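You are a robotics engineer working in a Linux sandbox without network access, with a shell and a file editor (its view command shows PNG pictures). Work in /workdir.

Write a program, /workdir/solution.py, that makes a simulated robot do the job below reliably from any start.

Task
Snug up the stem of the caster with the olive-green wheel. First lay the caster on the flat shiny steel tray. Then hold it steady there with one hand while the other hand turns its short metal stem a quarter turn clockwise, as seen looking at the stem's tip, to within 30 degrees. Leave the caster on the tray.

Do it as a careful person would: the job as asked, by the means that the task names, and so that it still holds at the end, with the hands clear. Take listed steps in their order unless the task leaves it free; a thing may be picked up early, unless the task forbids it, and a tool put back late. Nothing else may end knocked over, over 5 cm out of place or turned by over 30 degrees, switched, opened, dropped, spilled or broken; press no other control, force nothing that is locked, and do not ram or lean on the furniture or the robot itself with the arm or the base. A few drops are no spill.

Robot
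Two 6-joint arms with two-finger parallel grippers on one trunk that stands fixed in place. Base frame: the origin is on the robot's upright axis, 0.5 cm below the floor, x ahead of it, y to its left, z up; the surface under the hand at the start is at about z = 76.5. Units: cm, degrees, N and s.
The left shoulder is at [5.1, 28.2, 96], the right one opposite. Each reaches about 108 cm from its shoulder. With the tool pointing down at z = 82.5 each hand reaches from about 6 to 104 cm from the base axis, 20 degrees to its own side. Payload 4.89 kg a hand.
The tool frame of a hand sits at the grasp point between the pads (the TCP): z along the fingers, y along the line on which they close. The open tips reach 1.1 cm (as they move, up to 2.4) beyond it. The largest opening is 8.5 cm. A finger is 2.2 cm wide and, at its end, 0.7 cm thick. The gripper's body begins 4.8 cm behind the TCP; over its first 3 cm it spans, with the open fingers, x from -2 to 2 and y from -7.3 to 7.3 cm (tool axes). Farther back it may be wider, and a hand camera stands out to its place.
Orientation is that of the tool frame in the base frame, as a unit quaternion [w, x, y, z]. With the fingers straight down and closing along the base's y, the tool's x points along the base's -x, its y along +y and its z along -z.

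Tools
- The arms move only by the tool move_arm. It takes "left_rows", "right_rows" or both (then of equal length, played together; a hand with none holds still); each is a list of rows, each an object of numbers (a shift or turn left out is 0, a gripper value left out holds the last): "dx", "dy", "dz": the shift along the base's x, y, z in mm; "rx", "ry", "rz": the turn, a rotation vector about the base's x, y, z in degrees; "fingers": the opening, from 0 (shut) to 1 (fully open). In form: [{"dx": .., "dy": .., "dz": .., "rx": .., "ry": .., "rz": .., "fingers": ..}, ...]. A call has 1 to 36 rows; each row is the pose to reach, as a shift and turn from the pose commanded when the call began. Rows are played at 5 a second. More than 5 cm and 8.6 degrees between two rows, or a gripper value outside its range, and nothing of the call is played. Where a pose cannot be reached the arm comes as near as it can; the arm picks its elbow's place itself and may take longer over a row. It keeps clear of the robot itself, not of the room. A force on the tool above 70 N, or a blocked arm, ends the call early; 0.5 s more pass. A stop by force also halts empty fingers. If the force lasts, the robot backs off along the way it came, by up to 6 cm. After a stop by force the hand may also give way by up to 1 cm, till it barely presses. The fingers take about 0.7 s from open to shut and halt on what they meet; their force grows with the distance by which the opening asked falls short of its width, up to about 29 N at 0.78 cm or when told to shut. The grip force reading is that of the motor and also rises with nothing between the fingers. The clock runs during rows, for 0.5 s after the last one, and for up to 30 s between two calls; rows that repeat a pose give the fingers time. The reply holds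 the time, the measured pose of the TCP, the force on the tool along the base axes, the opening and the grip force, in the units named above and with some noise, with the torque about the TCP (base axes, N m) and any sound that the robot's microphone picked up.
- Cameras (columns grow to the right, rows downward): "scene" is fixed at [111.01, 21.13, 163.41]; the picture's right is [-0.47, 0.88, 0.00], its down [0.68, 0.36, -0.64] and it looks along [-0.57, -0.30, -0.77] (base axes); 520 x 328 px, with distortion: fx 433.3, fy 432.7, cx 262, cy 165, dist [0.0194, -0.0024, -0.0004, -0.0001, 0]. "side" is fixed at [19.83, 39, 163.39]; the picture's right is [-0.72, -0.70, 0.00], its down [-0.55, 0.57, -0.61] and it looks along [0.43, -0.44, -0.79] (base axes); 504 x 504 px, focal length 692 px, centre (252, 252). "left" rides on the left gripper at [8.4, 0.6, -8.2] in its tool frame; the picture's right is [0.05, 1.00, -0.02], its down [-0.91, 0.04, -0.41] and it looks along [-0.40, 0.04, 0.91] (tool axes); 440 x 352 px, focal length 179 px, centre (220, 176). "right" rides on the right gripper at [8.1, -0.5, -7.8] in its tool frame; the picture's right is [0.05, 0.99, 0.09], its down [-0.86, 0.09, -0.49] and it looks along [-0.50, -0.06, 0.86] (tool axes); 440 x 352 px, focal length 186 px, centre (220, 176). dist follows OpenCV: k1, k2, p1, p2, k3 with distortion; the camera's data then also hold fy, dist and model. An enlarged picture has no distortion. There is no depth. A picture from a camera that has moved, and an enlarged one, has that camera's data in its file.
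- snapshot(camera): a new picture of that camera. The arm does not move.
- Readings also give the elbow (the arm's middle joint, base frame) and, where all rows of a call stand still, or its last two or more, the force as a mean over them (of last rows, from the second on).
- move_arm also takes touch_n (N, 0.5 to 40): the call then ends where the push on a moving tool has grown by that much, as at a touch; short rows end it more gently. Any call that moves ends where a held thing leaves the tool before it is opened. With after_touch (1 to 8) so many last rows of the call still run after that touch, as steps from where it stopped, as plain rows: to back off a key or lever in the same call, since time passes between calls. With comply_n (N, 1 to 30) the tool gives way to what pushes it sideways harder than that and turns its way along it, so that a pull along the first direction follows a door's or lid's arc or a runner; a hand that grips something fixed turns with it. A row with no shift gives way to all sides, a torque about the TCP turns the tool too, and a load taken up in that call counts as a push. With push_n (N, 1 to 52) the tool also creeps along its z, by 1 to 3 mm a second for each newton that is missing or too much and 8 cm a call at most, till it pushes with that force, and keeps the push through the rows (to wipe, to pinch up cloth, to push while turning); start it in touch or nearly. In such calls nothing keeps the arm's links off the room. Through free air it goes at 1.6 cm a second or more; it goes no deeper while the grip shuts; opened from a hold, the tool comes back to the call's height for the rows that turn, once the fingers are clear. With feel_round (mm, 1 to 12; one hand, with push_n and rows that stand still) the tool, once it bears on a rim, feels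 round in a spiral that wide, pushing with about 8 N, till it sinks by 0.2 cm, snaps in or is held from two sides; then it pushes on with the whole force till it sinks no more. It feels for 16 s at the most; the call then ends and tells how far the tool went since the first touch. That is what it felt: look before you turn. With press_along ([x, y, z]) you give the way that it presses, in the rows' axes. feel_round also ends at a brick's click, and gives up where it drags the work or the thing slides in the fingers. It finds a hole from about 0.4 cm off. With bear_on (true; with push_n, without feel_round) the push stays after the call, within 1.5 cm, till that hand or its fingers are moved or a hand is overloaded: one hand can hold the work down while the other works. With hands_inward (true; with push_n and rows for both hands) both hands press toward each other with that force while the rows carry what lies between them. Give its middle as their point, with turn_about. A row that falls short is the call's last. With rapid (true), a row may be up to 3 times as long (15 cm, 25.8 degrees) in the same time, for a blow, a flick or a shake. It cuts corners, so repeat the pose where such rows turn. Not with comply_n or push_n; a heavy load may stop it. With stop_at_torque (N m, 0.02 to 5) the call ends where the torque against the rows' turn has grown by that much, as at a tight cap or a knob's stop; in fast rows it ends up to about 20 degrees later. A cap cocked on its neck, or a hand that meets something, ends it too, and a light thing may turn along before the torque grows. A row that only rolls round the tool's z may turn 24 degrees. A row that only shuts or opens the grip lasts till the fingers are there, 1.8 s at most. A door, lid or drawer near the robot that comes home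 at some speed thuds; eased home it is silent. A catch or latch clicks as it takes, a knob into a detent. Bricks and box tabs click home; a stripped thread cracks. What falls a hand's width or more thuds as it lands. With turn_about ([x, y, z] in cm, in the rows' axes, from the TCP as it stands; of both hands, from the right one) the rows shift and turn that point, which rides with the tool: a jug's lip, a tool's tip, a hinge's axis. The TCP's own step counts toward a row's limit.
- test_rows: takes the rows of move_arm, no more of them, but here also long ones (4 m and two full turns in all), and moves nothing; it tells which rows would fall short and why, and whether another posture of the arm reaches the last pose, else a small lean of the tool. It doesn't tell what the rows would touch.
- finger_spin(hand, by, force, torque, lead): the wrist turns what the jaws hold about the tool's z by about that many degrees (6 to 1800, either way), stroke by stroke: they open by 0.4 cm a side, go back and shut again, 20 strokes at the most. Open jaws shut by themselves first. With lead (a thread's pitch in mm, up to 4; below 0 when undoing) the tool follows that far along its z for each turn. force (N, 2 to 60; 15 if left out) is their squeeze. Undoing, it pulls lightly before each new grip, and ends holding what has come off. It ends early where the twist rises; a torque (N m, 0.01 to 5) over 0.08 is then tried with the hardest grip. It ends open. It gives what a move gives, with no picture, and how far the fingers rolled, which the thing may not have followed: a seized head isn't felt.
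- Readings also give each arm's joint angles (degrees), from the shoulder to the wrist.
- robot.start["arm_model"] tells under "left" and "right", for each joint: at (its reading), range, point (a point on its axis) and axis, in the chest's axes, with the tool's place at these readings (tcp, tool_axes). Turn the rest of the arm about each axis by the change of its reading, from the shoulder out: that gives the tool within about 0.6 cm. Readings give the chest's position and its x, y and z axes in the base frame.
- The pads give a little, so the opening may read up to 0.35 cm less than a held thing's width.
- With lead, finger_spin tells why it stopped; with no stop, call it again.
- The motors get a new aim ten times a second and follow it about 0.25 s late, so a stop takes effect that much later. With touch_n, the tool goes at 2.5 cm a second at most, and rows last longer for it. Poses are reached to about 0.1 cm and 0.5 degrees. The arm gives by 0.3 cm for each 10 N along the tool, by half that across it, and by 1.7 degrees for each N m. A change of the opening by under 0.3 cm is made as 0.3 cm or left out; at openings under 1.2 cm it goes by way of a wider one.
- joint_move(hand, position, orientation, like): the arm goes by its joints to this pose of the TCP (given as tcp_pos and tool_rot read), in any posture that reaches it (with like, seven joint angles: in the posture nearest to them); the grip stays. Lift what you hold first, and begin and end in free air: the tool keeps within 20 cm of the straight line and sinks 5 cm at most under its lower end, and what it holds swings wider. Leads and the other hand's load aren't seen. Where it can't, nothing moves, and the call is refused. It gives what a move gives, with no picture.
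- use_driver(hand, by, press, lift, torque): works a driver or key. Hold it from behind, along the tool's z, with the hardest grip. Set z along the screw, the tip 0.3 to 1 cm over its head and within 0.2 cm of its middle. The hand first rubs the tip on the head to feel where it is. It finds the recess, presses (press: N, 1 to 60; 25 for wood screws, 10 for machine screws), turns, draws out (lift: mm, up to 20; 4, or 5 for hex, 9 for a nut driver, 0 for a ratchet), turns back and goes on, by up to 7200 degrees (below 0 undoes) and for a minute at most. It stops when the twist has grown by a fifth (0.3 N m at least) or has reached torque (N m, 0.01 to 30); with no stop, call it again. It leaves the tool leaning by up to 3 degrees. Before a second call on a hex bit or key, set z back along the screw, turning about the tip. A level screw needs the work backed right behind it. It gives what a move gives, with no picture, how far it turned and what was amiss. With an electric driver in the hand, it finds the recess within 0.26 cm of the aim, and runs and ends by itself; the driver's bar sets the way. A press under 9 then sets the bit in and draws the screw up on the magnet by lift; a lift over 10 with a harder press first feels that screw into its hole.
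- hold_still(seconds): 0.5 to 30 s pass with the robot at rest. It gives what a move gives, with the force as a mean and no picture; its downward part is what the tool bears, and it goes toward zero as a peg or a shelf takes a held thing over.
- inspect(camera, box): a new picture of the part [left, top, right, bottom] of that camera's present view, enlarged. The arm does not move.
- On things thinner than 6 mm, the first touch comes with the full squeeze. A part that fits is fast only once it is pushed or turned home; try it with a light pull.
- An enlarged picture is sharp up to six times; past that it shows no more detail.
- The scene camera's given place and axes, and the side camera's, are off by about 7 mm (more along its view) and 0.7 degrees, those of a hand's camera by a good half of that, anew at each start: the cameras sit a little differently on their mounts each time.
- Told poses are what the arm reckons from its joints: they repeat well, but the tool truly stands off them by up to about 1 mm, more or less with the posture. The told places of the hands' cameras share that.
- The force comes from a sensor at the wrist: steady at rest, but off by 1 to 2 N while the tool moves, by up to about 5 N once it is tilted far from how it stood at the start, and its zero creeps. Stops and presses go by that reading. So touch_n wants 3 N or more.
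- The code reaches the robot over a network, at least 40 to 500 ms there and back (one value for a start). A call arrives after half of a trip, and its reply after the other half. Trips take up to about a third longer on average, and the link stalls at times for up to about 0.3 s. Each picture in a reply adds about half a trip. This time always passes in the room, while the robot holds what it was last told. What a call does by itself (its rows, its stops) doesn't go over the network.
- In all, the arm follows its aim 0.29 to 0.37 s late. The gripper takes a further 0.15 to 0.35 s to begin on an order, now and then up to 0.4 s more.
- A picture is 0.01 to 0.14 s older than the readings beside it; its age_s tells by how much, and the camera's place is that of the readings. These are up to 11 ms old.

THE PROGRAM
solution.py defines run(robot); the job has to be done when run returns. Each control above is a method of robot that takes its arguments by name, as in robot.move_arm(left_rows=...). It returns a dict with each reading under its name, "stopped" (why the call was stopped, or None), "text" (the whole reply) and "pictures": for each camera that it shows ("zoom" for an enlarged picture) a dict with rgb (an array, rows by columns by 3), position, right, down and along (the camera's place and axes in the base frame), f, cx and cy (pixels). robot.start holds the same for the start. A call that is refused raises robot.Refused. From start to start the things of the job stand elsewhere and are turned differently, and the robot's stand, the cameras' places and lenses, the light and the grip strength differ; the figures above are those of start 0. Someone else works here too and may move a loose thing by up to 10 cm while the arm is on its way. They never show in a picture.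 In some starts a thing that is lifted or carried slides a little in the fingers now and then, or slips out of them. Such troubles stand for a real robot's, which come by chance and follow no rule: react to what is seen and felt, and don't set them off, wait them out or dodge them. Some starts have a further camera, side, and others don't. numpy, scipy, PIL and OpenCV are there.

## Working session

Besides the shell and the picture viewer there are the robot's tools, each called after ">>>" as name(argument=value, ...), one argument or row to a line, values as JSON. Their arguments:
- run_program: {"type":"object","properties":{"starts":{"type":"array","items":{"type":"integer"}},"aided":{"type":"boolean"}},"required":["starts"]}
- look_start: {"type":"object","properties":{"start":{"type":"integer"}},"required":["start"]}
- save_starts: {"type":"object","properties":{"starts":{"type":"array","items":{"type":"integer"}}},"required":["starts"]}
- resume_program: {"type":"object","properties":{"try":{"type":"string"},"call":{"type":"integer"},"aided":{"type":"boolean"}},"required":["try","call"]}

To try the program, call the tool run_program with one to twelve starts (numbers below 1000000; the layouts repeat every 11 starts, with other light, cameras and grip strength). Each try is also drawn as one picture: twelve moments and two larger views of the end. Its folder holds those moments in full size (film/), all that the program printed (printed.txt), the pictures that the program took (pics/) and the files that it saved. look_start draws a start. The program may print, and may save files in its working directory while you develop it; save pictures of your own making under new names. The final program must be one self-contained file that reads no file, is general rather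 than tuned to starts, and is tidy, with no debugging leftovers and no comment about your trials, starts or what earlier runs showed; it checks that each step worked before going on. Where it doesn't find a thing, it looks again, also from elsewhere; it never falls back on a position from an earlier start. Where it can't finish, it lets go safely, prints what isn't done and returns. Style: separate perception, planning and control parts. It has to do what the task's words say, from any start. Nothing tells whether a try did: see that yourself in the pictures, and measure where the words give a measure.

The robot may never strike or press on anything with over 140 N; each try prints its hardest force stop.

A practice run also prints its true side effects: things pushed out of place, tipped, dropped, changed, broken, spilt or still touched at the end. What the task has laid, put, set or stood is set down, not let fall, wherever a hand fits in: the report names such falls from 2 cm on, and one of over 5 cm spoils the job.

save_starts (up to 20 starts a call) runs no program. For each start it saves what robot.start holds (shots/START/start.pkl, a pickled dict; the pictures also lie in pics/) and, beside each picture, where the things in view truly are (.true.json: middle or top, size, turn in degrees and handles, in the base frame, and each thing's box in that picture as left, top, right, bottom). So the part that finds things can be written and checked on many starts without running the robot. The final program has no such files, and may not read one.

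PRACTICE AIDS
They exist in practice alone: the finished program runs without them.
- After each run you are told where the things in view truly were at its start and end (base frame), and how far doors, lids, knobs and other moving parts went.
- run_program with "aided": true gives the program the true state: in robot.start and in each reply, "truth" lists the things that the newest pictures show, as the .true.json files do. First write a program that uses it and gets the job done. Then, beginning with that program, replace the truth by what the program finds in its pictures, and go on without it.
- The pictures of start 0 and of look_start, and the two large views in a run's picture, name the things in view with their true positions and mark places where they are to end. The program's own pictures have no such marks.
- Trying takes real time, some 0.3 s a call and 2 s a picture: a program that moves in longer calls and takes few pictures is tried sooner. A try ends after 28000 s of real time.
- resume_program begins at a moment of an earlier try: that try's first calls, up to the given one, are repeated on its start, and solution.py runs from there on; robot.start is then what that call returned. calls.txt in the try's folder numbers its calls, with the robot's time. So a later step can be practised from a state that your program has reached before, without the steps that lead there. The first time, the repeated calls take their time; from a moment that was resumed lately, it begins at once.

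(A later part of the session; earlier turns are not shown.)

```bash
cd /workdir && cat src/0_geometry.py src/1_perception.py
```

```text
"""Lay the olive-wheeled caster on the steel tray, hold it there with one hand
and turn its stem a quarter turn clockwise with the other.

Lengths are in cm, angles in degrees, forces in N.  Poses are 4 x 4 matrices in
the robot's base frame.  The parts: geometry, perception, planning, control.
"""
import itertools
from collections import namedtuple

import cv2
import numpy as np
from numpy.linalg import inv, norm
from scipy import ndimage
from scipy.spatial.transform import Rotation

# =============================================================================
# Geometry: poses, and the shapes of the caster, the tray and the arms
# =============================================================================

HANDS = ("left", "right")
AXES = dict(zip("xyz", np.eye(3)))
UP = AXES["z"]
NOMINAL_TABLE = 76.5
WORK_AREA = ((20, 116), (-62, 62))

# The caster's frame: origin in the wheel's middle, x toward the stem's tip, z up.
# A caster that lies on its other side has a pose with y mirrored.
AXLE_HEIGHT = 3.0
WHEEL_RADIUS, WHEEL_FACE = 5.75, 1.5
LEG_MIDDLE, LEG_HEADING, LEG_WIDTH = (2.7, 1.36), 32.0, 3.45
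CROWN_WIDTH = 5.53
STEM_Y, STEM_RADIUS, STEM_TIP = 3.19, 1.03, 12.52
BOLT_X, BOLT_LENGTH = 11.44, 4.2
CASTER_MIDDLE = np.array([3.5, 1.2, 0.0])
CASTER_WEIGHT = 9.0

# The tray's frame: origin in the middle of its underside, x along its length.
TRAY_HALF = np.array([14.0, 7.0])
TRAY_WALL, TRAY_FLOOR, TRAY_RIM = 0.2, 0.2, 1.1

MIRROR = np.diag([1.0, -1.0, 1.0, 1.0])


def unit(vectors):
    return vectors / np.maximum(norm(vectors, axis=-1, keepdims=True), 1e-9)


def rigid(turn=(0, 0, 0), move=(0, 0, 0)):
    """The pose with this rotation vector and this position."""
    pose = np.eye(4)
    pose[:3, :3] = Rotation.from_rotvec(np.radians(turn)).as_matrix()
    pose[:3, 3] = move
    return pose


def shift(x=0.0, y=0.0, z=0.0):
    return rigid(move=(x, y, z))


def spin(axis, angle):
    return rigid(turn=AXES[axis] * angle)


def place(pose, points):
    """Points of the pose's own frame, in the frame that the pose is given in."""
    return np.asarray(points, float) @ pose[:3, :3].T + pose[:3, 3]


def unmirrored(pose):
    return pose @ MIRROR if np.linalg.det(pose) < 0 else pose


def heading_of(pose):
    return np.degrees(np.arctan2(pose[1, 0], pose[0, 0]))


def tilt_of(pose):
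    return np.degrees(np.arccos(np.clip(pose[2, 2], -1, 1)))


def turn_between(start, end):
    """The rotation vector, in base axes, that takes one pose's axes to another's."""
    return np.degrees(Rotation.from_matrix(end[:3, :3] @ start[:3, :3].T).as_rotvec())


def apart(one, other, points):
    """How far these points of a thing move, at most, between two of its poses."""
    return norm(place(one, points) - place(other, points), axis=-1).max()


def wrap(angle, period=360.0):
    return (angle + period / 2) % period - period / 2


def line(start, end, count):
    return np.linspace(np.array(start, float), np.array(end, float), count)


def circle(centre, radius, axis, count, first=0.0, last=360.0):
    """Points on a circle about a coordinate axis, and their tangents."""
    k = "xyz".index(axis)
    one, two = np.eye(3)[(k + 1) % 3], np.eye(3)[(k + 2) % 3]
    angles = np.radians(np.linspace(first, last, count, endpoint=False))[:, None]
    radial = np.cos(angles) * one + np.sin(angles) * two
    return np.array(centre) + radius * radial, np.cross(AXES[axis], radial)


def room_in_tray(tray, points):
    """How far inside the tray's wall each of the points lies."""
    return (TRAY_HALF - TRAY_WALL - np.abs(place(inv(tray), points)[:, :2])).min(axis=1)


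FINGERS_DOWN = spin("y", 180)
FORK_OUTLINE = np.vstack([circle((0, 0, 0), 1.4, "z", 8)[0],
                          [(6.3, 6.2, 0), (9.0, 6.2, 0), (9.0, 0.1, 0)]])
CASTER_OUTLINE = np.vstack([circle((0, 0, 0), WHEEL_RADIUS, "z", 24)[0], FORK_OUTLINE,
                            [(12.2, 1.0, 0), (12.2, 5.3, 0), (STEM_TIP, 2.1, 0), (STEM_TIP, 4.2, 0)]])
TRAY_CORNERS = np.array([(1, 1, 0), (-1, 1, 0), (-1, -1, 0), (1, -1, 0)]) * np.r_[TRAY_HALF, 0]


def finger_balls(tool, gap):
    """The fingers and their links as balls (x, y, z, radius)."""
    splay = gap / 2 - 0.55
    tip = np.sqrt(5.75 ** 2 - splay ** 2) - 3.3
    finger = np.vstack([line((x, gap / 2 + 0.4, tip - 0.4, 0.8), (x, gap / 2 + 0.9, tip - 4.5, 1.2), 7)
                        for x in (-0.7, 0.7)]
                       + [line((0, gap / 2 + 2, tip - 5, 1.9), (0, y, -8, 2.4), 4) for y in (1.3, 6)])
    balls = np.vstack([finger, finger * (1, -1, 1, 1)])
    return np.c_[place(tool, balls[:, :3]), balls[:, 3]]


Posture = namedtuple("Posture", "balls roll slack")


class Arm:
    """An arm's kinematics, elbow up, and its body as balls (x, y, z, radius)."""

    HAND_BALLS = np.array(
        [(0, 0, z, 4.1) for z in (-12, -16, -20, -23, -26)]
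        + [(0, y, -7.2, 2.6) for y in (-4.6, -1.5, 1.5, 4.6)]
        + [(0, y, -3.4, 1.9) for y in (-3.9, 3.9)]
        + [(-3.8, 0, -9.7, 2.4), (5.5, 0, -10.3, 1.5), (8.4, 0, -9.2, 2.4)])

    def __init__(self, model, chest):
        points, axes = np.array(model["point"]), np.array(model["axis"])
        self.base = points[0] + chest
        self.aside = (points - points[0]) @ axes[1]
        planar = points - self.aside[:, None] * axes[1]
        self.upper, self.fore = norm(planar[3] - planar[1]), norm(planar[4] - planar[3])
        self.wrist_link = abs((points[6] - points[5]) @ axes[5])
        self.hand_length = abs((np.array(model["tcp"]) - points[5]) @ axes[6])
        self.roll_limit = min(np.abs(model["range"][6]))

    def _wrist(self, position, along):
        """The wrist's centre, the normal of the arm's plane and the way of the wrist's link."""
        wrist = position - self.hand_length * along
        x, y, _ = wrist - self.base
        heading = np.arctan2(y, x) - np.arcsin(np.clip(self.aside[5] / np.hypot(x, y), -1, 1))
        side = np.array([-np.sin(heading), np.cos(heading), 0.0])
        return wrist, side, unit(np.cross(along, side))

    def roll(self, pose):
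        """The last joint's angle at this pose of the tool."""
        link = self._wrist(pose[:3, 3], pose[:3, 2])[2]
        return np.degrees(np.arctan2(link @ pose[:3, 1], -link @ pose[:3, 0]))

    def pose(self, position, along, roll):
        """The tool's pose with its z along this way and the last joint at this angle."""
        link = self._wrist(position, along)[2]
        pose = shift(*position)
        pose[:3, :3] = np.column_stack([-link, np.cross(link, along), along])
        return pose @ spin("z", roll)

    def posture(self, pose):
        """The arm's body at this pose, and its slack: below 0 it is out of reach."""
        wrist, side, link = self._wrist(pose[:3, 3], pose[:3, 2])
        knuckle = wrist - self.wrist_link * link
        span = knuckle - self.aside[5] * side - self.base
        reach, way = norm(span), unit(span)
        foot = min((self.upper ** 2 - self.fore ** 2 + reach ** 2) / (2 * reach), self.upper)
        elbow = self.base + foot * way + np.sqrt(self.upper ** 2 - foot ** 2) * np.cross(way, side)
        inner, outer = self.aside[1] * side, self.aside[3] * side
        fore_end = self.base + span + outer
        limbs = [(wrist - 4 * link, knuckle - 1.5 * link, 3, 4.3),
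                 (knuckle, fore_end + 2 * unit(fore_end - knuckle), 5, 4.3),
                 (fore_end, elbow + outer, 10, 4.3),
                 (elbow + outer, elbow + 1.25 * inner, 4, 7.2),
                 (elbow + inner, self.base + inner, 7, 6.2)]
        balls = [np.c_[place(pose, self.HAND_BALLS[:, :3]), self.HAND_BALLS[:, 3]]]
        balls += [line([*start, radius], [*end, radius], count) for start, end, count, radius in limbs]
        roll = self.roll(pose)
        bend = np.degrees(np.arccos(min(abs(pose[:3, 2] @ side), 1.0)))
        slack = min(self.upper + self.fore - 0.7 - reach, reach - 18,
                    (self.roll_limit - 3 - abs(roll)) / 3, (bend - 20) / 3)
        return Posture(np.vstack(balls), roll, slack)


# =============================================================================
# Perception: what the pictures say about the table, the tray and the caster
# =============================================================================

def camera_pose(picture):
    pose = shift(*picture["position"])
    axes = np.column_stack([picture["right"], picture["down"], picture["along"]])
    pose[:3, :3] = Rotation.from_matrix(axes).as_matrix()
    return pose


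def sample(image, pixels):
    """The image's values at a two-dimensional array of pixels."""
    return cv2.remap(image, np.clip(pixels, -1e4, 1e4).astype(np.float32), None,
                     cv2.INTER_LINEAR, borderMode=cv2.BORDER_REPLICATE)


def grid(xs, ys):
    return np.stack(np.meshgrid(xs, ys), axis=-1).astype(float)


class View:
    """A picture without distortion, its camera's pose, and the part of it that the robot hides."""

    COARSE = 4

    def __init__(self, picture, correction, balls):
        self.pose = camera_pose(picture) @ correction
        self.focal = np.array([picture["f"], picture.get("fy", picture["f"])])
        self.centre = np.array([picture["cx"], picture["cy"]]) - 0.5
        rgb = np.ascontiguousarray(picture["rgb"], np.uint8)
        if picture.get("dist") is not None:
            lens = np.vstack([np.c_[np.diag(self.focal), self.centre], (0, 0, 1)])
            maps = cv2.initUndistortRectifyMap(lens, np.array(picture["dist"], float), None, lens,
                                               rgb.shape[1::-1], cv2.CV_32FC1)
            rgb = cv2.remap(rgb, *maps, cv2.INTER_LINEAR, borderMode=cv2.BORDER_REPLICATE)
        self.size = np.array(rgb.shape[1::-1])
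        self.shade = np.log(cv2.GaussianBlur(rgb.astype(np.float32), (0, 0), 0.7) + 20)

        offsets = balls[:, :3] - self.pose[:3, 3]
        ranges = norm(offsets, axis=1)
        along = self.rays(grid(*(np.arange(0, side, self.COARSE) for side in self.size))) @ offsets.T
        hit = (along > 0) & (ranges ** 2 - along ** 2 < balls[:, 3] ** 2) & (ranges > balls[:, 3] + 2)
        self.robot_range = np.where(hit, along, 1e3).min(axis=-1, initial=1e3)

    def rays(self, pixels):
        flat = (pixels - self.centre) / self.focal
        return unit(np.concatenate([flat, np.ones_like(flat[..., :1])], axis=-1)) @ self.pose[:3, :3].T

    def project(self, points, pose=None):
        seen = place(inv(self.pose if pose is None else pose), points)
        return self.centre + self.focal * seen[..., :2] / np.maximum(seen[..., 2:], 0.05)

    def shows(self, points):
        """Which of the points are in the picture and not behind the robot."""
        pixels = self.project(points)
        inside = np.clip(pixels, 3, self.size - 4)
        cells = np.rint(inside / self.COARSE - 0.2).astype(int)
        ranges = norm(points - self.pose[:3, 3], axis=-1)
        return (pixels == inside).all(axis=-1) & (ranges < self.robot_range[cells[..., 1], cells[..., 0]])

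    def pixels_per_cm(self, point):
        return self.focal[0] / max(place(inv(self.pose), point)[2], 1.0)


def straight(start, end, count):
    """Points on a straight edge, and their tangents."""
    return line(start, end, count), np.tile(unit(np.subtract(end, start, dtype=float)), (count, 1))


def edge_set(*edges, paler=0):
    """Rows of point, tangent and the side that is paler: 1 left, -1 right, 0 either."""
    rows = np.vstack([np.hstack(edge) for edge in edges])
    return np.c_[rows, np.full(len(rows), paler)]


class Cylinder:
    """A solid cylinder about a coordinate axis of a frame."""

    def __init__(self, frame, axis, first, last, radius):
        self.frame = frame @ {"x": spin("y", 90), "y": spin("x", -90), "z": np.eye(4)}[axis]
        self.ends, self.radius = (first, last), radius

    def _placed(self, edge):
        return place(self.frame, edge[0]), edge[1] @ self.frame[:3, :3].T

    def rim(self, end, count):
        return self._placed(circle((0, 0, self.ends[end]), self.radius, "z", count))

    def sides(self, eye, count):
        """The two lines along which it turns away from the eye."""
        x, y, _ = place(inv(self.frame), eye)
        angles = np.arctan2(y, x) + np.array([-1, 1]) * np.arccos(min(self.radius / np.hypot(x, y), 1))
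        heights = np.linspace(*self.ends, count + 2)[[1, -2]]
        return [self._placed(straight((x, y, heights[0]), (x, y, heights[1]), count))
                for x, y in zip(self.radius * np.cos(angles), self.radius * np.sin(angles))]

    def hexagon(self, first_corner):
        """The edges of the six-sided prism round it."""
        low, high = (circle((0, 0, end), self.radius / np.cos(np.pi / 6), "z", 6, first_corner, first_corner + 360)[0]
                     for end in self.ends)
        starts = np.vstack([low, low, high])
        ways = np.vstack([high, np.roll(low, 1, axis=0), np.roll(high, 1, axis=0)]) - starts
        return [self._placed((starts + share * ways, unit(ways))) for share in (0.27, 0.73)]

    def hides(self, points, eye):
        starts = place(inv(self.frame), points)
        ways = place(inv(self.frame), eye) - starts + 1e-9
        crossings = (np.add(self.ends, (0.03, -0.03)) - starts[:, 2:]) / ways[:, 2:]
        enter, leave = np.sort(np.clip(crossings, 0, 1), axis=1).T
        nearest = -(starts * ways)[:, :2].sum(axis=1) / (ways[:, :2] ** 2).sum(axis=1)
        passing = starts + np.clip(nearest, enter, leave)[:, None] * ways
        return (leave > enter) & (norm(passing[:, :2], axis=1) < self.radius - 0.04)


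STEM_AXIS = shift(y=STEM_Y)
PLATE = Cylinder(STEM_AXIS, "x", 8.6, 8.94, 2.89)
STEM = Cylinder(STEM_AXIS, "x", 9.8, STEM_TIP - 0.1, STEM_RADIUS)
CASTER_SOLIDS = ([PLATE, STEM, Cylinder(STEM_AXIS, "x", 6.0, 8.6, 2.85), Cylinder(STEM_AXIS, "x", 8.9, 9.8, 1.23),
                  Cylinder(np.eye(4), "z", -1.3, 1.3, WHEEL_RADIUS)]
                 + [Cylinder(shift(x, 0.47 * x), "z", 1.7, 2.3, 1.4 + 0.12 * x) for x in range(2, 7)])
# The pale hub: the two sides of the black ring in it, and its border with the olive tyre.
WHEEL_EDGES = np.vstack([edge_set(circle((0, 0, height), radius, "z", 48), paler=paler)
                         for height, radius, paler in ((1.34, 3.69, 1), (1.41, 3.99, -1), (1.48, 4.76, 1))])
LEG_EDGES = edge_set(circle((0, 0, 2.3), 1.35, "z", 10, 125, 300), circle((0, 0, 2.97), 0.37, "z", 8),
                     straight((0, 1.42, 2.34), (5.5, 5.05, 1.85), 20),
                     straight((1, -1.07, 2.11), (5.5, 0.5, 2.72), 16))
ROUND_EDGES = edge_set(PLATE.rim(0, 48), PLATE.rim(1, 48), circle((STEM_TIP, STEM_Y, 0), 0.92, "x", 24),
                       circle((STEM_TIP, STEM_Y, 0), 0.37, "x", 10))


def in_sight(edges, solids, eye):
    return edges[~np.any([solid.hides(edges[:, :3], eye) for solid in solids], axis=0)]


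# A shape gives the edges of a thing that are seen from an eye's place in the thing's frame.

def wheel_shape(eye):
    return WHEEL_EDGES


def caster_shape(eye):
    edges = np.vstack([WHEEL_EDGES, ROUND_EDGES, edge_set(*STEM.sides(eye, 10))])
< truncated lines 341-349 >
..., 1.5, 0.25), Cylinder(bolt, "y", -1.58, -1.0, 0.25)
    flats = nut.hexagon(0) + head.hexagon(30) + Cylinder(stem, "x", 9.35, 9.79, 1.23).hexagon(0)
    return lambda eye: in_sight(edge_set(*flats, *shanks[0].sides(eye, 2), *shanks[1].sides(eye, 2)),
                                CASTER_SOLIDS[:4] + [nut, head], eye)


def rim_edges(one, two):
    """The two sides of the bright top of the tray's wall between two corners."""
    ends, count = line(one, two, 30)[[1, -2]] + TRAY_RIM * UP, int(1.5 * norm(two - one))
    return np.vstack([edge_set(straight(*ends + out * unit(one + two), count), paler=np.sign(out))
                      for out in (0.03, -0.03 - TRAY_WALL)])


TRAY_WALLS = [rim_edges(one, two) for one, two in zip(TRAY_CORNERS, np.roll(TRAY_CORNERS, -1, axis=0))]


def tray_shape(eye):
    return np.vstack(TRAY_WALLS)


class Matches(namedtuple("Matches", "points normals found offsets clarity")):
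    """Edge points of a thing, their normals in a picture, the pixels on these at which the
    picture has an edge, how far that is from where it was expected, and how clear it is."""

    def misses(self, view, pose, camera):
        return ((view.project(place(pose, self.points), camera) - self.found) * self.normals).sum(axis=1)


def match_edges(view, shape, pose, reach):
    """Seek the shape's edges in the view, up to so many pixels from where the pose puts them."""
    edges = shape(place(inv(pose), view.pose[:3, 3]))
    edges = edges[view.shows(place(pose, edges[:, :3]))]
    points, paler = edges[:, :3], edges[:, 6:] * np.sign(np.linalg.det(pose))
    if not len(points):
        return Matches(points, *[np.empty((0, 2))] * 2, *[np.empty(0)] * 2)
    pixels = view.project(place(pose, points))
    tangents = unit(view.project(place(pose, points + 0.01 * edges[:, 3:6])) - pixels)
    normals = tangents[:, ::-1] * (1, -1)
    steps = np.arange(-np.ceil(reach) - 1, np.ceil(reach) + 1.1, 0.5)
    across = pixels[:, None] + steps[:, None] * normals[:, None]
    profiles = np.exp(np.mean([sample(view.shade, across + k * tangents[:, None]) for k in (-1.5, 0, 1.5)], axis=0))
    slopes = profiles[:, 2:] - profiles[:, :-2]
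    strength = np.where(paler, paler * slopes[..., 2], norm(slopes, axis=-1) / np.sqrt(3))
    before, here, after = strength[:, :-2], strength[:, 1:-1], strength[:, 2:]
    contrast = np.maximum(here, 0) / profiles[:, 2:-2].mean(axis=-1)
    clarity = (here >= before) * (here > after) * contrast ** 2 / (contrast ** 2 + 0.04 ** 2)
    best = np.arange(len(points)), np.argmax(clarity * np.exp(-(steps[2:-2] / reach) ** 2), axis=1)
    bend = np.minimum(before[best] - 2 * here[best] + after[best], -1e-6)
    offsets = steps[2:-2][best[1]] + np.clip(0.25 * (before[best] - after[best]) / bend, -0.25, 0.25)
    return Matches(points, normals, pixels + offsets[:, None] * normals, offsets, clarity[best])


def support(view, shape, pose, tolerance=0.07):
    """The share of the shape's edges that the view bears out, to within so many cm."""
    spread = max(tolerance * view.pixels_per_cm(pose[:3, 3]), 1.0)
    matches = match_edges(view, shape, pose, 2 * spread)
    return (matches.clarity * np.exp(-0.5 * (matches.offsets / spread) ** 2)).sum() / (len(matches.points) + 10)


def nudged(pose, change):
    return pose @ rigid(change[:3], change[3:])


def adjust(misses, state, weights, spread):
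    """One robust least-squares step; the state is counted in the errors that are to be expected."""
    miss, ones = misses(state), np.eye(len(state))
    slopes = np.column_stack([(misses(state + 0.01 * one) - miss) / 0.01 for one in ones])
    step = np.zeros(len(state))
    for _ in range(4):
        weighted = slopes.T * (0.25 * weights / (spread ** 2 + (miss + slopes @ step) ** 2))
        step = -np.linalg.solve(weighted @ slopes + ones, weighted @ miss + state)
    return state + step


Sighting = namedtuple("Sighting", "support pose")

# Rounds of a fit: in each, edges are sought so many cm away.
FINE = (0.3, 0.2, 0.12, 0.08, 0.08)
NEAR = (0.45, 0.45) + FINE
WIDE = (1.0, 0.8, 0.6) + NEAR


def best_of(sightings):
    return max(sightings, key=lambda sighting: sighting.support, default=Sighting(0.0, None))


def fit(view, shape, guess, leeway, rounds):
    """Lay the shape's edges on those in the view; the leeway is the guess's error in three turns and three shifts."""
    def pose_at(state):
        return nudged(guess, state * leeway)

    def misses(state):
        return matches.misses(view, pose_at(state), view.pose)

    state = np.zeros(6)
    for reach in rounds:
        span = max(reach * view.pixels_per_cm(guess[:3, 3]), 2.0)
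        matches = match_edges(view, shape, pose_at(state), span)
        state = adjust(misses, state, matches.clarity, 0.35 * span)
    return Sighting(support(view, shape, pose_at(state)), pose_at(state))


def mount_error(views, casters):
    """How a hand's camera truly sits, from the casters that it saw from several sides.

    Gives the correction of its pose and the one caster that all views then show, or None
    if they do not agree on one.
    """
    leeway = np.array([3, 3, 3, 2, 2, 2, 0.5, 0.5, 0.5, 0.5, 0.5, 0.8])
    matches = [match_edges(view, caster_shape, caster, 2.5) for view, caster in zip(views, casters)]

    def poses_at(state):
        change = state * leeway
        return nudged(np.eye(4), change[6:]), nudged(casters[-1], change[:6])

    def misses(state):
        error, caster = poses_at(state)
        return np.concatenate([seen.misses(view, caster, view.pose @ error) for view, seen in zip(views, matches)])

    state = np.zeros(12)
    for spread in (2.0, 2.0, 1.0, 0.7, 0.7):
        state = adjust(misses, state, np.concatenate([seen.clarity for seen in matches]), spread)
    agreed = np.percentile(np.abs(misses(state)), 80) < 1.6 and np.abs(state[6:]).max() < 4
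    return poses_at(state) if agreed else None


def top_view(view, height, scale):
    """The picture laid on a level plane over the work: its shade, where it is seen, and each cell's place."""
    cells = grid(*(np.arange(low, high, 1 / scale) for low, high in WORK_AREA))
    points = np.dstack([cells, np.full(cells.shape[:2], height)])
    return sample(view.shade, view.project(points)), view.shows(points), points


def slopes_of(image):
    return [cv2.Sobel(image, cv2.CV_32F, *order, scale=1 / 8) for order in ((1, 0), (0, 1))]


def spot_wheel(view, table):
    """The level pose at which the view shows rings most like those of the wheel."""
    scale = 4
    shade, seen, points = top_view(view, table + AXLE_HEIGHT + WHEEL_FACE, scale)
    slopes = np.dstack(slopes_of(shade[..., 2]))
    slopes *= seen[..., None] / (norm(slopes, axis=-1, keepdims=True) + 0.04)
    offsets = grid(*[np.arange(-7 * scale, 7 * scale + 1) / scale] * 2)
    eye, sightings = view.pose[:3, 3], []
    for size in np.arange(0.88, 1.2, 0.03):
        rings = sum(sign * np.exp(-((norm(offsets, axis=-1) / size - radius) / 0.22) ** 2)
                    for radius, sign in ((3.6, -1), (4.1, 1), (4.8, -1)))
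        votes = sum(cv2.filter2D(slopes[..., k], -1, rings * unit(offsets)[..., k]) for k in (0, 1))
        face = eye + (points.reshape(-1, 3)[np.argmax(votes)] - eye) / size
        if -2 < face[2] - points[0, 0, 2] < 3:
            sightings.append(Sighting(votes.max() / np.abs(rings).sum(), shift(*face - WHEEL_FACE * UP)))
    return best_of(sightings)


def casters_about(view, wheel):
    """Likely poses of a caster that has about this wheel, lying on either side."""
    for base, side in itertools.product((wheel, shift(*wheel[:3, 3])), (np.eye(4), MIRROR)):
        guess = max((base @ spin("z", heading) @ side for heading in range(0, 360, 4)),
                    key=lambda pose: support(view, caster_shape, pose, 0.15))
        yield from (guess @ spin("z", step) for step in (-3.5, 0, 3.5))


def spot_caster(view, table):
    """The caster, wherever the view shows it, or None."""
    likeness, wheel = spot_wheel(view, table)
    if likeness < 0.27:
        return None
    wheel = best_of(fit(view, wheel_shape, nudged(wheel, (x, y, 0, 0, 0, 0)), (6, 6, 0, 1, 1, 1), NEAR)
                    for x, y in ((0, 0), (14, 0), (-14, 0), (0, 14), (0, -14))).pose
    sighting = best_of(fit(view, caster_shape, guess, (4, 4, 4, 0.5, 0.5, 0.5), NEAR)
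                       for guess in casters_about(view, wheel))
    return Sighting(likeness * view.shows(place(sighting.pose, CASTER_OUTLINE)).mean(), sighting.pose)


def measure(view, shape, guesses, leeway, rounds, needed):
    """The pose that fits best, from any of the guesses, or None if the view does not bear it out."""
    sighting = best_of(fit(view, shape, guess, leeway, rounds) for guess in guesses)
    return sighting.pose if sighting.support >= needed else None


def measure_caster(view, guess):
    """The caster lying free, in a close view."""
    return measure(view, caster_shape, casters_about(view, guess), (4, 4, 4, 0.5, 0.5, 0.5), FINE, 0.6)


def measure_carried(view, guess, tool):
    """The caster in the fingers, where it may have slid down or drooped."""
    guesses = [tool @ shift(z=slide) @ spin("y", -droop) @ inv(tool) @ guess
               for slide in (0, 0.5, 1.0, 1.5) for droop in range(-4, 25, 4)]
    return measure(view, caster_shape, guesses, (3, 4, 2, 0.3, 0.3, 0.4), NEAR, 0.58)


def measure_held(view, guess):
    """The caster from its stem's side, after the holding hand may have swivelled it a little."""
    guesses = [guess @ shift(3.0 + slide, 1.5) @ spin("z", swivel) @ shift(-3.0, -1.5)
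               for slide in (-0.3, 0, 0.3) for swivel in range(-6, 7, 2)]
    return measure(view, caster_shape, guesses, (1.5, 1.5, 2, 0.3, 0.3, 0.15), FINE, 0.45)


def measure_bolt(views, caster):
    """The bolt's angle, clockwise from level as seen facing the stem's tip, or None if none stands out."""
    def score(angle, tolerance):
        shape = bolt_shape(angle)
        return np.mean([support(view, shape, caster, tolerance) for view in views])

    angles = np.arange(0, 360, 4)
    scores = np.array([score(angle, 0.06) for angle in angles])
    best = angles[np.argmax(scores)]
    if scores.max() - scores[np.abs(wrap(angles - best, 180)) > 20].max() < 0.07:
        return None
    best = max(range(best - 3, best + 4), key=lambda angle: score(angle, 0.04))
    return wrap(-best * np.sign(np.linalg.det(caster)), 180)


def spot_tray(view, table):
    """Where the view best shows a smooth, grey oblong of the tray's size, or None."""
    scale = 2
    shade, seen, points = top_view(view, table + TRAY_RIM / 2, 2 * scale)
    shade = cv2.GaussianBlur(shade, (0, 0), 1.0)[::2, ::2]
    seen, points = seen[::2, ::2], points[::2, ::2]
    along_x, along_y = (slope * seen[..., None] for slope in slopes_of(shade))
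    grain = np.hypot(along_x.mean(axis=-1), along_y.mean(axis=-1))
    typical = np.median(grain[seen]) + 0.002 if seen.any() else 1.0
    grey = seen & (np.ptp(shade, axis=-1) < 0.6) & (shade.max(axis=-1) > 4.0)
    smooth = grey * typical / (grain + typical)
    length, width = np.rint(TRAY_HALF * scale).astype(int)
    offsets = grid(*[np.arange(-length - 6, length + 7)] * 2)

    def mean_over(image, patch):
        return cv2.filter2D(image.astype(np.float32), -1, patch / patch.sum(), borderType=cv2.BORDER_CONSTANT)

    sightings = []
    for heading in range(0, 180, 3):
        axes = spin("z", heading)[:2, :2].astype(np.float32)
        local = offsets @ axes
        within = np.abs(local) < (length - 3, width - 3)
        steps = [norm(along_x * axes[0, k] + along_y * axes[1, k], axis=-1) for k in (0, 1)]
        walls = []
        for k, half in enumerate((length, width)):
            edge = ndimage.maximum_filter(steps[k] / (steps[k] + 3 * steps[1 - k] + 2 * typical), 3)
            walls += [mean_over(edge, within[..., 1 - k] & (np.abs(local[..., k] - at) < 0.6)) for at in (-half, half)]
        scores = mean_over(smooth, within.all(axis=-1)) * (np.mean(walls, axis=0) + np.min(walls, axis=0)) / 2
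        x, y, _ = points.reshape(-1, 3)[np.argmax(scores)]
        sightings.append(Sighting(scores.max(), shift(x, y, table) @ spin("z", heading)))
    return best_of(sightings) if best_of(sightings).support > 0.28 else None


def measure_tray(view, guess, height_leeway=0.05):
    """The tray by its rim, which has to show on at least three sides."""
    steps = itertools.product((-0.5, 0, 0.5), (-0.5, 0, 0.5), (-height_leeway, height_leeway))
    tray = measure(view, tray_shape, [guess @ shift(*step) for step in steps], (0, 0, 3, 1, 1, height_leeway), WIDE, 0.4)
    if tray is None:
        return None
    walls = [support(view, lambda eye, wall=wall: wall, tray) for wall in TRAY_WALLS]
    return tray if sorted(walls)[1] > 0.2 else None


def relief(views):
    """Points on the surfaces in the first view: for each patch, the height at which all views agree."""
    first, eye = views[0], views[0].pose[:3, 3]
    rays = first.rays(grid(*map(np.arange, first.size)))
    falls = rays / np.maximum(-rays[..., 2:], 0.05)
    heights = NOMINAL_TABLE + np.arange(-6, 24, 0.5)

    def mean(image):
        return cv2.GaussianBlur(image, (0, 0), 2.2)

    def spread(one, two):
        return mean(one * two) - mean(one) * mean(two)

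    own = first.shade.mean(axis=-1) - 5
    own_spread, agreement = spread(own, own), []
    for height in heights:
        points = eye + falls * (eye[2] - height)
        likeness = []
        for view in views[1:]:
            other = sample(view.shade, view.project(points)).mean(axis=-1) - 5
            likeness.append(view.shows(points) * 2 * spread(own, other) / (own_spread + spread(other, other) + 2e-4))
        agreement.append(np.min(likeness, axis=0))
    agreement = np.array(agreement)
    best = heights[agreement.argmax(axis=0)]
    rival = np.where(np.abs(heights[:, None, None] - best) > 3, agreement, 0).max(axis=0)
    points = eye + falls * (eye[2] - best[..., None])
    sure = (1 - agreement.max(axis=0) < np.minimum(0.2, 0.5 * (1 - rival))) & first.shows(points)
    sure &= (best > heights[0]) & (best < heights[-1]) & (ndimage.morphological_gradient(best, 3) <= 1.0)
    patches, _ = ndimage.label(sure)
    return points[sure & (np.bincount(patches.ravel())[patches] > 30)]


def standing_about(points, casters):
    """Of points with their heights over the table, those that rise from it and are not the caster's."""
    points = points[points[:, 2] > 1.8]
    for caster in casters:
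        spine = place(caster, line((0, 0, 0), (9, STEM_Y, 0), 5))
        beside = norm(points[:, None, :2] - spine[:, :2], axis=-1).min(axis=1) > WHEEL_RADIUS + 3
        points = points[beside]
    return points


def off_tray(points, tray):
    """Of points with their heights over the table, those that are neither the tray's rim nor mirrored in it."""
    inside = room_in_tray(tray, points)
    return points[inside < np.where(points[:, 2] < TRAY_RIM + 3, -2.0, 1.5)]
```

```bash
cd /workdir && cat src/2_planning.py src/3_body.py
```

```text
# =============================================================================
# Planning: grips, paths, and where on the tray both hands have room to work
# =============================================================================

QUARTER_TURN = 90.0
HOVER = 6.0             # how far short of its grip a hand waits and looks
CARRY_LIFT = 3.5        # enough for a drooping wheel to clear the tray's rim
ARM_GAP = 1.5
LEAST_MARGIN = -0.4     # how much of the room kept for safety a stance may use up

# How far each hand may lean away from the other.  Upright fingertips could catch under the fork's leg.
HOLD_LEANS, TURN_LEANS = (10, 20, 30), (10, 20, 30, 40)

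# Ranges of angles about the stem for the turning hand to swing in, the favoured one first.
SWINGS = ((-30, 32), (-22, 24), (-10, 36), (-34, 14), (-40, 4), (-40, 36))

# What reaches lower than the tray's rim: the fork, and the fingers that swing about the stem.
LOW_OUTLINE = np.vstack([FORK_OUTLINE, [(BOLT_X + x, STEM_Y + y, 0) for x in (-1.2, 1.2) for y in (-2.4, 2.4)]])

# Which hand does what, how far each leans away from the other, and the swing.
Stance = namedtuple("Stance", "holder hold_lean turner turn_lean swing margin cost")
# A swing from start to end, with the gap to be felt, the opening to go in with, and the bolt's angle after it.
Stroke = namedtuple("Stroke", "start end width opening bolt")


def other_hand(side):
    return HANDS[1 - HANDS.index(side)]


def carry_grip(caster):
    """From above, across the fork's crown, with the hand's camera over the wheel."""
    return unmirrored(caster @ shift(7.15, 3.44, -0.1) @ FINGERS_DOWN)


def hold_grip(caster, lean):
    """Across the fork's upper leg, with the fingertips on the wheel's face."""
    tips = shift(*LEG_MIDDLE, WHEEL_FACE + 1.1 * np.sin(np.radians(lean))) @ spin("z", LEG_HEADING)
    return unmirrored(caster @ tips @ spin("y", -lean) @ FINGERS_DOWN @ shift(z=-2.0))


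def stem_grip(caster, lean, swing, back=0.0):
    """Across the stem at its bolt, swung clockwise about it as seen facing its tip."""
    stem = unmirrored(caster @ shift(BOLT_X + 0.15, STEM_Y))
    return stem @ spin("x", -swing) @ spin("y", lean) @ spin("x", 180) @ shift(z=-1.6 - back)


def next_stroke(bolt, goal, swing):
    """The stroke that takes the bolt's angle (clockwise from level) nearest to the goal.

    The stem lies too low for a hand to come at it end on, so the hand swings over it, with
    the pads either on the bolt's ends or on the shank.  Pads that close on the shank push
    the bolt on until it stands within 15 degrees of the fingers' line.
    """
    options = []
    for start in range(swing[0], swing[1] + 1):
        skew = wrap(bolt - start, 180)
        if abs(skew) <= 12:
            width, pushed = BOLT_LENGTH, 0.0
        elif abs(skew) >= 45:
            width, pushed = 2 * STEM_RADIUS, np.sign(skew) * max(75 - abs(skew), 0)
        else:
            continue
        end = np.clip(start + goal - bolt - pushed, *swing)
        opening = max(width, BOLT_LENGTH * np.cos(np.radians(abs(skew) - 14))) + 1.3
        stroke = Stroke(start, end, width, opening, bolt + pushed + end - start)
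        options.append((abs(goal - stroke.bolt) + 0.1 * abs(pushed) + 0.01 * max(abs(start), abs(end)), stroke))
    return min(options)[1]


def swings_for(bolt, goal):
    """The swings in which a few strokes take the bolt to the goal."""
    def left_over(swing):
        angle = bolt
        for _ in range(3):
            angle = next_stroke(angle, goal, swing).bolt
        return abs(goal - angle)

    least = min(map(left_over, SWINGS))
    return [swing for swing in SWINGS if left_over(swing) <= least + 3]


def outward(side):
    return 1 if side == "left" else -1


def overhead(side, x, y):
    """High over the table, so far ahead and so far to the hand's own side."""
    return shift(x, y * outward(side), NOMINAL_TABLE + 36) @ FINGERS_DOWN


def parked(side, target):
    """At the hand's own side, out of the other's way, with its camera on the target."""
    position = overhead(side, 44, 42)[:3, 3]
    x, y, z = target - position
    lean = np.clip(np.degrees(np.arctan2(np.hypot(x, y), -z)) - 22, 0, 35)
    return shift(*position) @ spin("z", np.degrees(np.arctan2(y, x))) @ FINGERS_DOWN @ spin("y", -lean)


def turn_goal(first, now):
    """The bolt's angle to aim for: a quarter turn on from how it stood at first, and from how it stands now."""
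    return first + QUARTER_TURN + np.clip((now - first) / 2, -15, 15)


def seat_margins(caster, tray):
    """Room to the tray's wall: for what reaches below its rim, and for the whole caster."""
    return [room_in_tray(tray, place(caster, outline)).min() for outline in (LOW_OUTLINE, CASTER_OUTLINE)]


def lies_on(caster, tray):
    """Whether the caster lies flat on the tray's floor."""
    height = place(inv(tray) @ caster, CASTER_MIDDLE)[2] - TRAY_FLOOR - AXLE_HEIGHT
    return min(seat_margins(caster, tray)) > -1.0 and abs(height) < 0.6 and tilt_of(caster) < 4


def seats(tray, mirrored):
    """Poses of the caster lying on the tray: at every heading, in the middle and toward each end."""
    for heading in range(0, 360, 6):
        turned = spin("z", heading) @ (MIRROR if mirrored else np.eye(4))
        whole, low = place(turned, CASTER_OUTLINE), place(turned, LOW_OUTLINE)
        middles = [(points.min(axis=0) + points.max(axis=0)) / 2 for points in (whole, low)]
        play = TRAY_HALF[0] - np.ptp(whole[:, 0]) / 2 - 1.8
        for along, across in itertools.product((0, -play, play), np.linspace(middles[0][1], middles[1][1], 4)):
            yield tray @ shift(along - middles[0][0], -across, TRAY_FLOOR + AXLE_HEIGHT) @ turned


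def glide(arm, start, end, count=40):
    """Poses on a straight way, rolled the way round that the last joint allows."""
    rolls = np.linspace(arm.roll(start), arm.roll(end), count)
    return [arm.pose(position, along, roll) for position, along, roll in zip(
        line(start[:3, 3], end[:3, 3], count), unit(line(start[:3, 2], end[:3, 2], count)), rolls)]


def legs_of(path):
    """A caster's path cut into short legs."""
    length = sum(apart(one, two, CASTER_OUTLINE) for one, two in zip(path, path[1:]))
    return np.array_split(np.array(path), int(length / 8) + 1)


def gap_between(balls, others):
    distances = norm(balls[:, None, :3] - others[None, :, :3], axis=-1)
    return (distances - balls[:, None, 3] - others[None, :, 3]).min()


def worry(*margins):
    """A cost that grows steeply as any margin runs out."""
    return sum(np.exp(-max(margin, -20.0)) for margin in margins)


class Planner:
    """Chooses poses and paths that keep the arms off each other and off what stands about."""

    CORNER, CELLS = np.array([0.0, -90.0]), (130, 180, 45)

    def __init__(self, arms, table, clutter):
        self.arms, self.table = arms, table
        solid = np.zeros(self.CELLS, bool)
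        solid[0, 0, 0] = True
        solid[self._cells(clutter)] = True
        solid = np.logical_or.accumulate(solid[:, :, ::-1], axis=2)[:, :, ::-1]
        self.free = ndimage.distance_transform_edt(~solid)

    def _cells(self, points):
        cells = np.rint(points - np.r_[self.CORNER, self.table]).astype(int)
        return tuple(np.clip(cells, 0, np.array(self.CELLS) - 1).T)

    def clearance(self, balls):
        return (self.free[self._cells(balls[:, :3])] - balls[:, 3]).min()

    def sweep(self, side, poses):
        """All that an arm takes up at these poses, and its least margin there."""
        postures = [self.arms[side].posture(pose) for pose in poses]
        balls = np.vstack([posture.balls for posture in postures])
        limbs = balls[balls[:, 3] > 4]
        return balls, min(min(posture.slack for posture in postures), self.clearance(balls) - 1.0,
                          (limbs[:, 2] - limbs[:, 3]).min() - self.table - 2.0)

    def route(self, side, start, goal, other_arm):
        """The poses to glide through: the goal alone if the straight way is clear, else the shortest detour."""
        def margins(*poses):
            path = [pose for one, two in zip(poses, poses[1:]) for pose in glide(self.arms[side], one, two, 20)]
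            balls, room = self.sweep(side, path or poses)
            return np.array([room, gap_between(balls, other_arm) - ARM_GAP])

        def spare(*poses):
            return (margins(*poses) - wanted).min()

        def length(via):
            return norm(via[:3, 3] - start[:3, 3]) + norm(via[:3, 3] - goal[:3, 3])

        wanted = np.minimum(np.minimum(margins(start), margins(goal)), 2.3) - 0.3
        best, best_spare = [goal], spare(start, goal)
        steps = itertools.product((-16, -8, 0, 8), (-24, -12, 0, 12, 24), (0, 6, 16))
        for via in sorted((shift(*step) @ end for step in steps for end in (start, goal)), key=length):
            if best_spare >= 0:
                break
            if spare(via) > best_spare and spare(start, via, goal) > best_spare:
                best, best_spare = [via, goal], spare(start, via, goal)
        return best

    def viewpoint(self, side, mount, target, distance, roll, slant):
        """A pose of the hand that has its camera see the target clear of the fingers.

        The last joint's roll and the view's slant from upright are wishes; the nearest
        pose with room for the arm is given, or None.
        """
        arm = self.arms[side]
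        sight = mount[:3, :3] @ unit(np.array([0, -0.16, 1]))
        natural = np.degrees(np.arctan2(-sight[0], sight[2]))
        wishes = itertools.product(range(-160, 161, 20), (0, 15, 30, 45))
        for turn, tip in sorted(wishes, key=lambda wish: abs(wish[0] - roll) + 2 * abs(wish[1] - slant)):
            pose = arm.pose(target, -UP, turn) @ spin("y", natural - tip)
            pose[:3, 3] = target - pose[:3, :3] @ (mount[:3, 3] + distance * sight)
            if self.sweep(side, [pose])[1] > 1.5 and self.clearance(np.r_[pose[:3, 3], 6][None]) > 0:
                return pose
        return None

    def stance(self, caster, swings):
        """The best way for the two hands to work on a caster that lies so."""
        stances = []
        for holder in HANDS:
            turner = other_hand(holder)
            holds = []
            for lean in HOLD_LEANS:
                grip = hold_grip(caster, lean)
                balls, margin = self.sweep(holder, [grip])
                holds.append((lean, balls, min(margin, self.sweep(holder, [shift(z=HOVER) @ grip])[1])))
            for lean, (rank, swing) in itertools.product(TURN_LEANS, enumerate(swings)):
                balls, margin = self.sweep(turner, [stem_grip(caster, lean, angle, back)
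                                                    for angle in np.linspace(*swing, 4) for back in (0, HOVER)])
                for hold_lean, hold_balls, hold_margin in holds:
                    margins = (margin, hold_margin, gap_between(balls, hold_balls) - ARM_GAP)
                    habit = 0.002 * (abs(hold_lean - 10) + abs(lean - 20)) + 0.02 * rank
                    stances.append(Stance(holder, hold_lean, turner, lean, swing,
                                          min(margins), worry(*margins) + habit))
        return min(stances, key=lambda stance: stance.cost)

    def seat(self, caster, tray, swings, carriers=HANDS):
        """The hand to carry the caster with and the pose on the tray to lay it in, or None."""
        options = []
        for side in carriers:
            pick = carry_grip(caster)
            pick_margin = self.sweep(side, [pick, shift(z=HOVER) @ pick])[1]
            for seat in seats(tray, mirrored=np.linalg.det(caster) < 0):
                needed, whole = seat_margins(seat, tray)
                grip = carry_grip(seat)
                margin = self.sweep(side, [grip, shift(z=HOVER) @ grip])[1]
                if min(pick_margin, margin, needed - 0.6) > 0:
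                    twist = abs(self.arms[side].roll(grip) - self.arms[side].roll(pick))
                    off_centre = norm(place(inv(tray) @ seat, CASTER_MIDDLE)[:2])
                    habit = 0.5 * max(1.0 - whole, 0) + 0.0005 * twist + 0.01 * off_centre
                    options.append((worry(pick_margin, margin, 2.5 * needed) + habit, side, seat))
        best_cost, best = np.inf, None
        for cost, side, seat in sorted(options, key=lambda option: option[0]):
            if cost >= best_cost:
                break
            stance = self.stance(seat, swings)
            if stance.margin > LEAST_MARGIN and cost + stance.cost < best_cost:
                best_cost, best = cost + stance.cost, (side, seat)
        return best

    def carry_path(self, side, caster, seat, least_lift):
        """The caster's poses on the lowest clear way from where it hangs to above its seat."""
        arm = self.arms[side]
        grips = glide(arm, carry_grip(caster), carry_grip(seat))
        turn = sum(turn_between(one, two)[2] for one, two in zip(grips, grips[1:]))
        start, end = place(caster, CASTER_MIDDLE), place(seat, CASTER_MIDDLE)
        shares = np.linspace(0, 1, 41)
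        underside = CASTER_OUTLINE - AXLE_HEIGHT * UP

        def way(lift, window):
            return [shift(*(start + share * (end - start))[:2], end[2] + lift)
                    @ spin("z", np.interp(share, window, (-turn, 0))) @ shift(*-end) @ seat for share in shares]

        def room(path):
            points = np.vstack([place(pose, underside) for pose in path])
            return min(self.clearance(np.c_[points, np.zeros(len(points))]), 4.0)

        for lift in np.arange(least_lift, 25, 1.5):
            path = max((way(lift, window) for window in ((0, 1), (0, 0.5), (0.25, 0.75), (0.5, 1))), key=room)
            if room(path) >= min(1.0, room(path[:1]), room(path[-1:])):
                break
        return path

    def carrying(self, side, path, grip):
        """The hand's poses for a caster's path: leaning to keep it level in this grip, if there is room for that."""
        poses = [caster @ grip for caster in path]
        return poses if self.sweep(side, poses)[1] > 0 else [carry_grip(caster) for caster in path]


# =============================================================================
# Control: the robot's moves and readings
# =============================================================================

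class Unfinished(Exception):
    """A step of the job could not be done."""


# The most that a row may shift and turn.
BRISK, STEADY, GENTLE, CREEPING = (4.5, 8.0), (2.5, 6.0), (0.6, 3.0), (0.25, 3.0)
FULL_OPENING = 8.5
ROW_KEYS = ("dx", "dy", "dz", "rx", "ry", "rz")


class Body:
    """The robot's controls in terms of poses, with its latest readings."""

    ROWS_PER_LEG = 19

    def __init__(self, robot):
        self.robot, self.reading = robot, robot.start
        chest = np.array(robot.start["chest position"])
        self.arms = {side: Arm(robot.start["arm_model"][side], chest) for side in HANDS}
        self.cameras = list(robot.start["pictures"])
        self.corrections = {camera: np.eye(4) for camera in self.cameras}
        self.mounts = {side: inv(self.pose(side)) @ camera_pose(robot.start["pictures"][side]) for side in HANDS}

    def pose(self, side):
        pose = shift(*self.reading[side + "_tcp_pos"])
        pose[:3, :3] = Rotation.from_quat(np.roll(self.reading[side + "_tool_rot"], -1)).as_matrix()
        return pose

    def roll(self, side):
        return self.arms[side].roll(self.pose(side))

    def gap(self, side):
        return self.reading[side + "_finger_gap"]

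    def force(self, side):
        """The force on the tool, as a mean at rest."""
        self.reading = self.robot.hold_still(seconds=0.5)
        return np.array(self.reading[side + "_wrist_force"])

    def _balls(self):
        return np.vstack([balls for side in HANDS for balls in (
            self.arms[side].posture(self.pose(side)).balls, finger_balls(self.pose(side), self.gap(side)))])

    def view(self, camera):
        picture = self.robot.snapshot(camera=camera)["pictures"][camera]
        return View(picture, self.corrections[camera], self._balls())

    def close_up(self, camera, points, border):
        """An enlarged view of these points and so many cm around them."""
        whole = View(self.robot.start["pictures"][camera], np.eye(4), np.empty((0, 4)))
        if camera in HANDS:
            whole.pose = self.pose(camera) @ self.mounts[camera] @ self.corrections[camera]
        around = np.vstack([np.eye(3), -np.eye(3)]) * border
        pixels = np.clip(whole.project((points[:, None] + around).reshape(-1, 3)), 0, whole.size)
        half = whole.size * np.clip((np.ptp(pixels, axis=0) / whole.size).max(), 1 / 6, 1) / 2
        middle = np.clip((pixels.min(axis=0) + pixels.max(axis=0)) / 2, half, whole.size - half)
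        box = [int(round(edge)) for edge in (*(middle - half), *(middle + half))]
        picture = self.robot.inspect(camera=camera, box=box)["pictures"]["zoom"]
        return View(picture, self.corrections[camera], self._balls())

    def _play(self, side, rows, **stop):
        self.reading = self.robot.move_arm(**{side + "_rows": rows}, **stop)
        return self.reading["stopped"] is None

    def follow(self, side, path, pace, **stop):
        """Move as the path does from its first pose on, easing in and out; False if stopped on the way."""
        steps = [max(norm(two[:3, 3] - one[:3, 3]) / pace[0], norm(turn_between(one, two)) / pace[1], 1e-6)
                 for one, two in zip(path, path[1:])]
        marks = np.r_[0, np.cumsum(steps)]

        def at(mark):
            k = min(np.searchsorted(marks, mark, "right"), len(steps)) - 1
            share = (mark - marks[k]) / steps[k]
            pose = rigid(turn=share * turn_between(path[k], path[k + 1])) @ path[k]
            pose[:3, 3] = (1 - share) * path[k][:3, 3] + share * path[k + 1][:3, 3]
            return pose

        ends = np.linspace(0, marks[-1], int(np.ceil(marks[-1] / self.ROWS_PER_LEG)) + 1)
        for first, last in zip(ends, ends[1:]):
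            times = np.linspace(0, 1, int(np.ceil(1.5 * (last - first))) + 2)[1:]
            start, rows = at(first), []
            for pose in map(at, first + (last - first) * times ** 2 * (3 - 2 * times)):
                change = np.r_[10 * (pose[:3, 3] - start[:3, 3]), turn_between(start, pose)]
                rows.append(dict(zip(ROW_KEYS, change.tolist())))
            if not self._play(side, rows + rows[-1:] * 2, **stop):
                return False
        return True

    def go(self, side, goal, pace=BRISK, **stop):
        """Move straight to the pose; False if the hand was stopped or fell short of it."""
        for _ in range(2):
            if not self.follow(side, glide(self.arms[side], self.pose(side), goal), pace, **stop):
                return False
            here = self.pose(side)
            distance, angle = norm(here[:3, 3] - goal[:3, 3]), norm(turn_between(here, goal))
            if distance < 0.2 and angle < 1.0:
                break
        return distance < 0.5 and angle < 3.0

    def nudge(self, side, move, pace=GENTLE, **stop):
        here = self.pose(side)
        return self.follow(side, [here, shift(*move) @ here], pace, **stop)

    def rise(self, side, height):
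        """Go straight up to this height, if the hand is lower."""
        if self.pose(side)[2, 3] < height:
            self.nudge(side, (height - self.pose(side)[2, 3]) * UP, STEADY)

    def fingers(self, side, opening):
        """Bring the fingers to this opening and give the gap that they reach."""
        share = float(np.clip(opening / FULL_OPENING, 0, 1))
        if not self._play(side, [{"fingers": share}] * 3):
            self._play(side, [{"fingers": share}] * 3)
        return self.gap(side)
```

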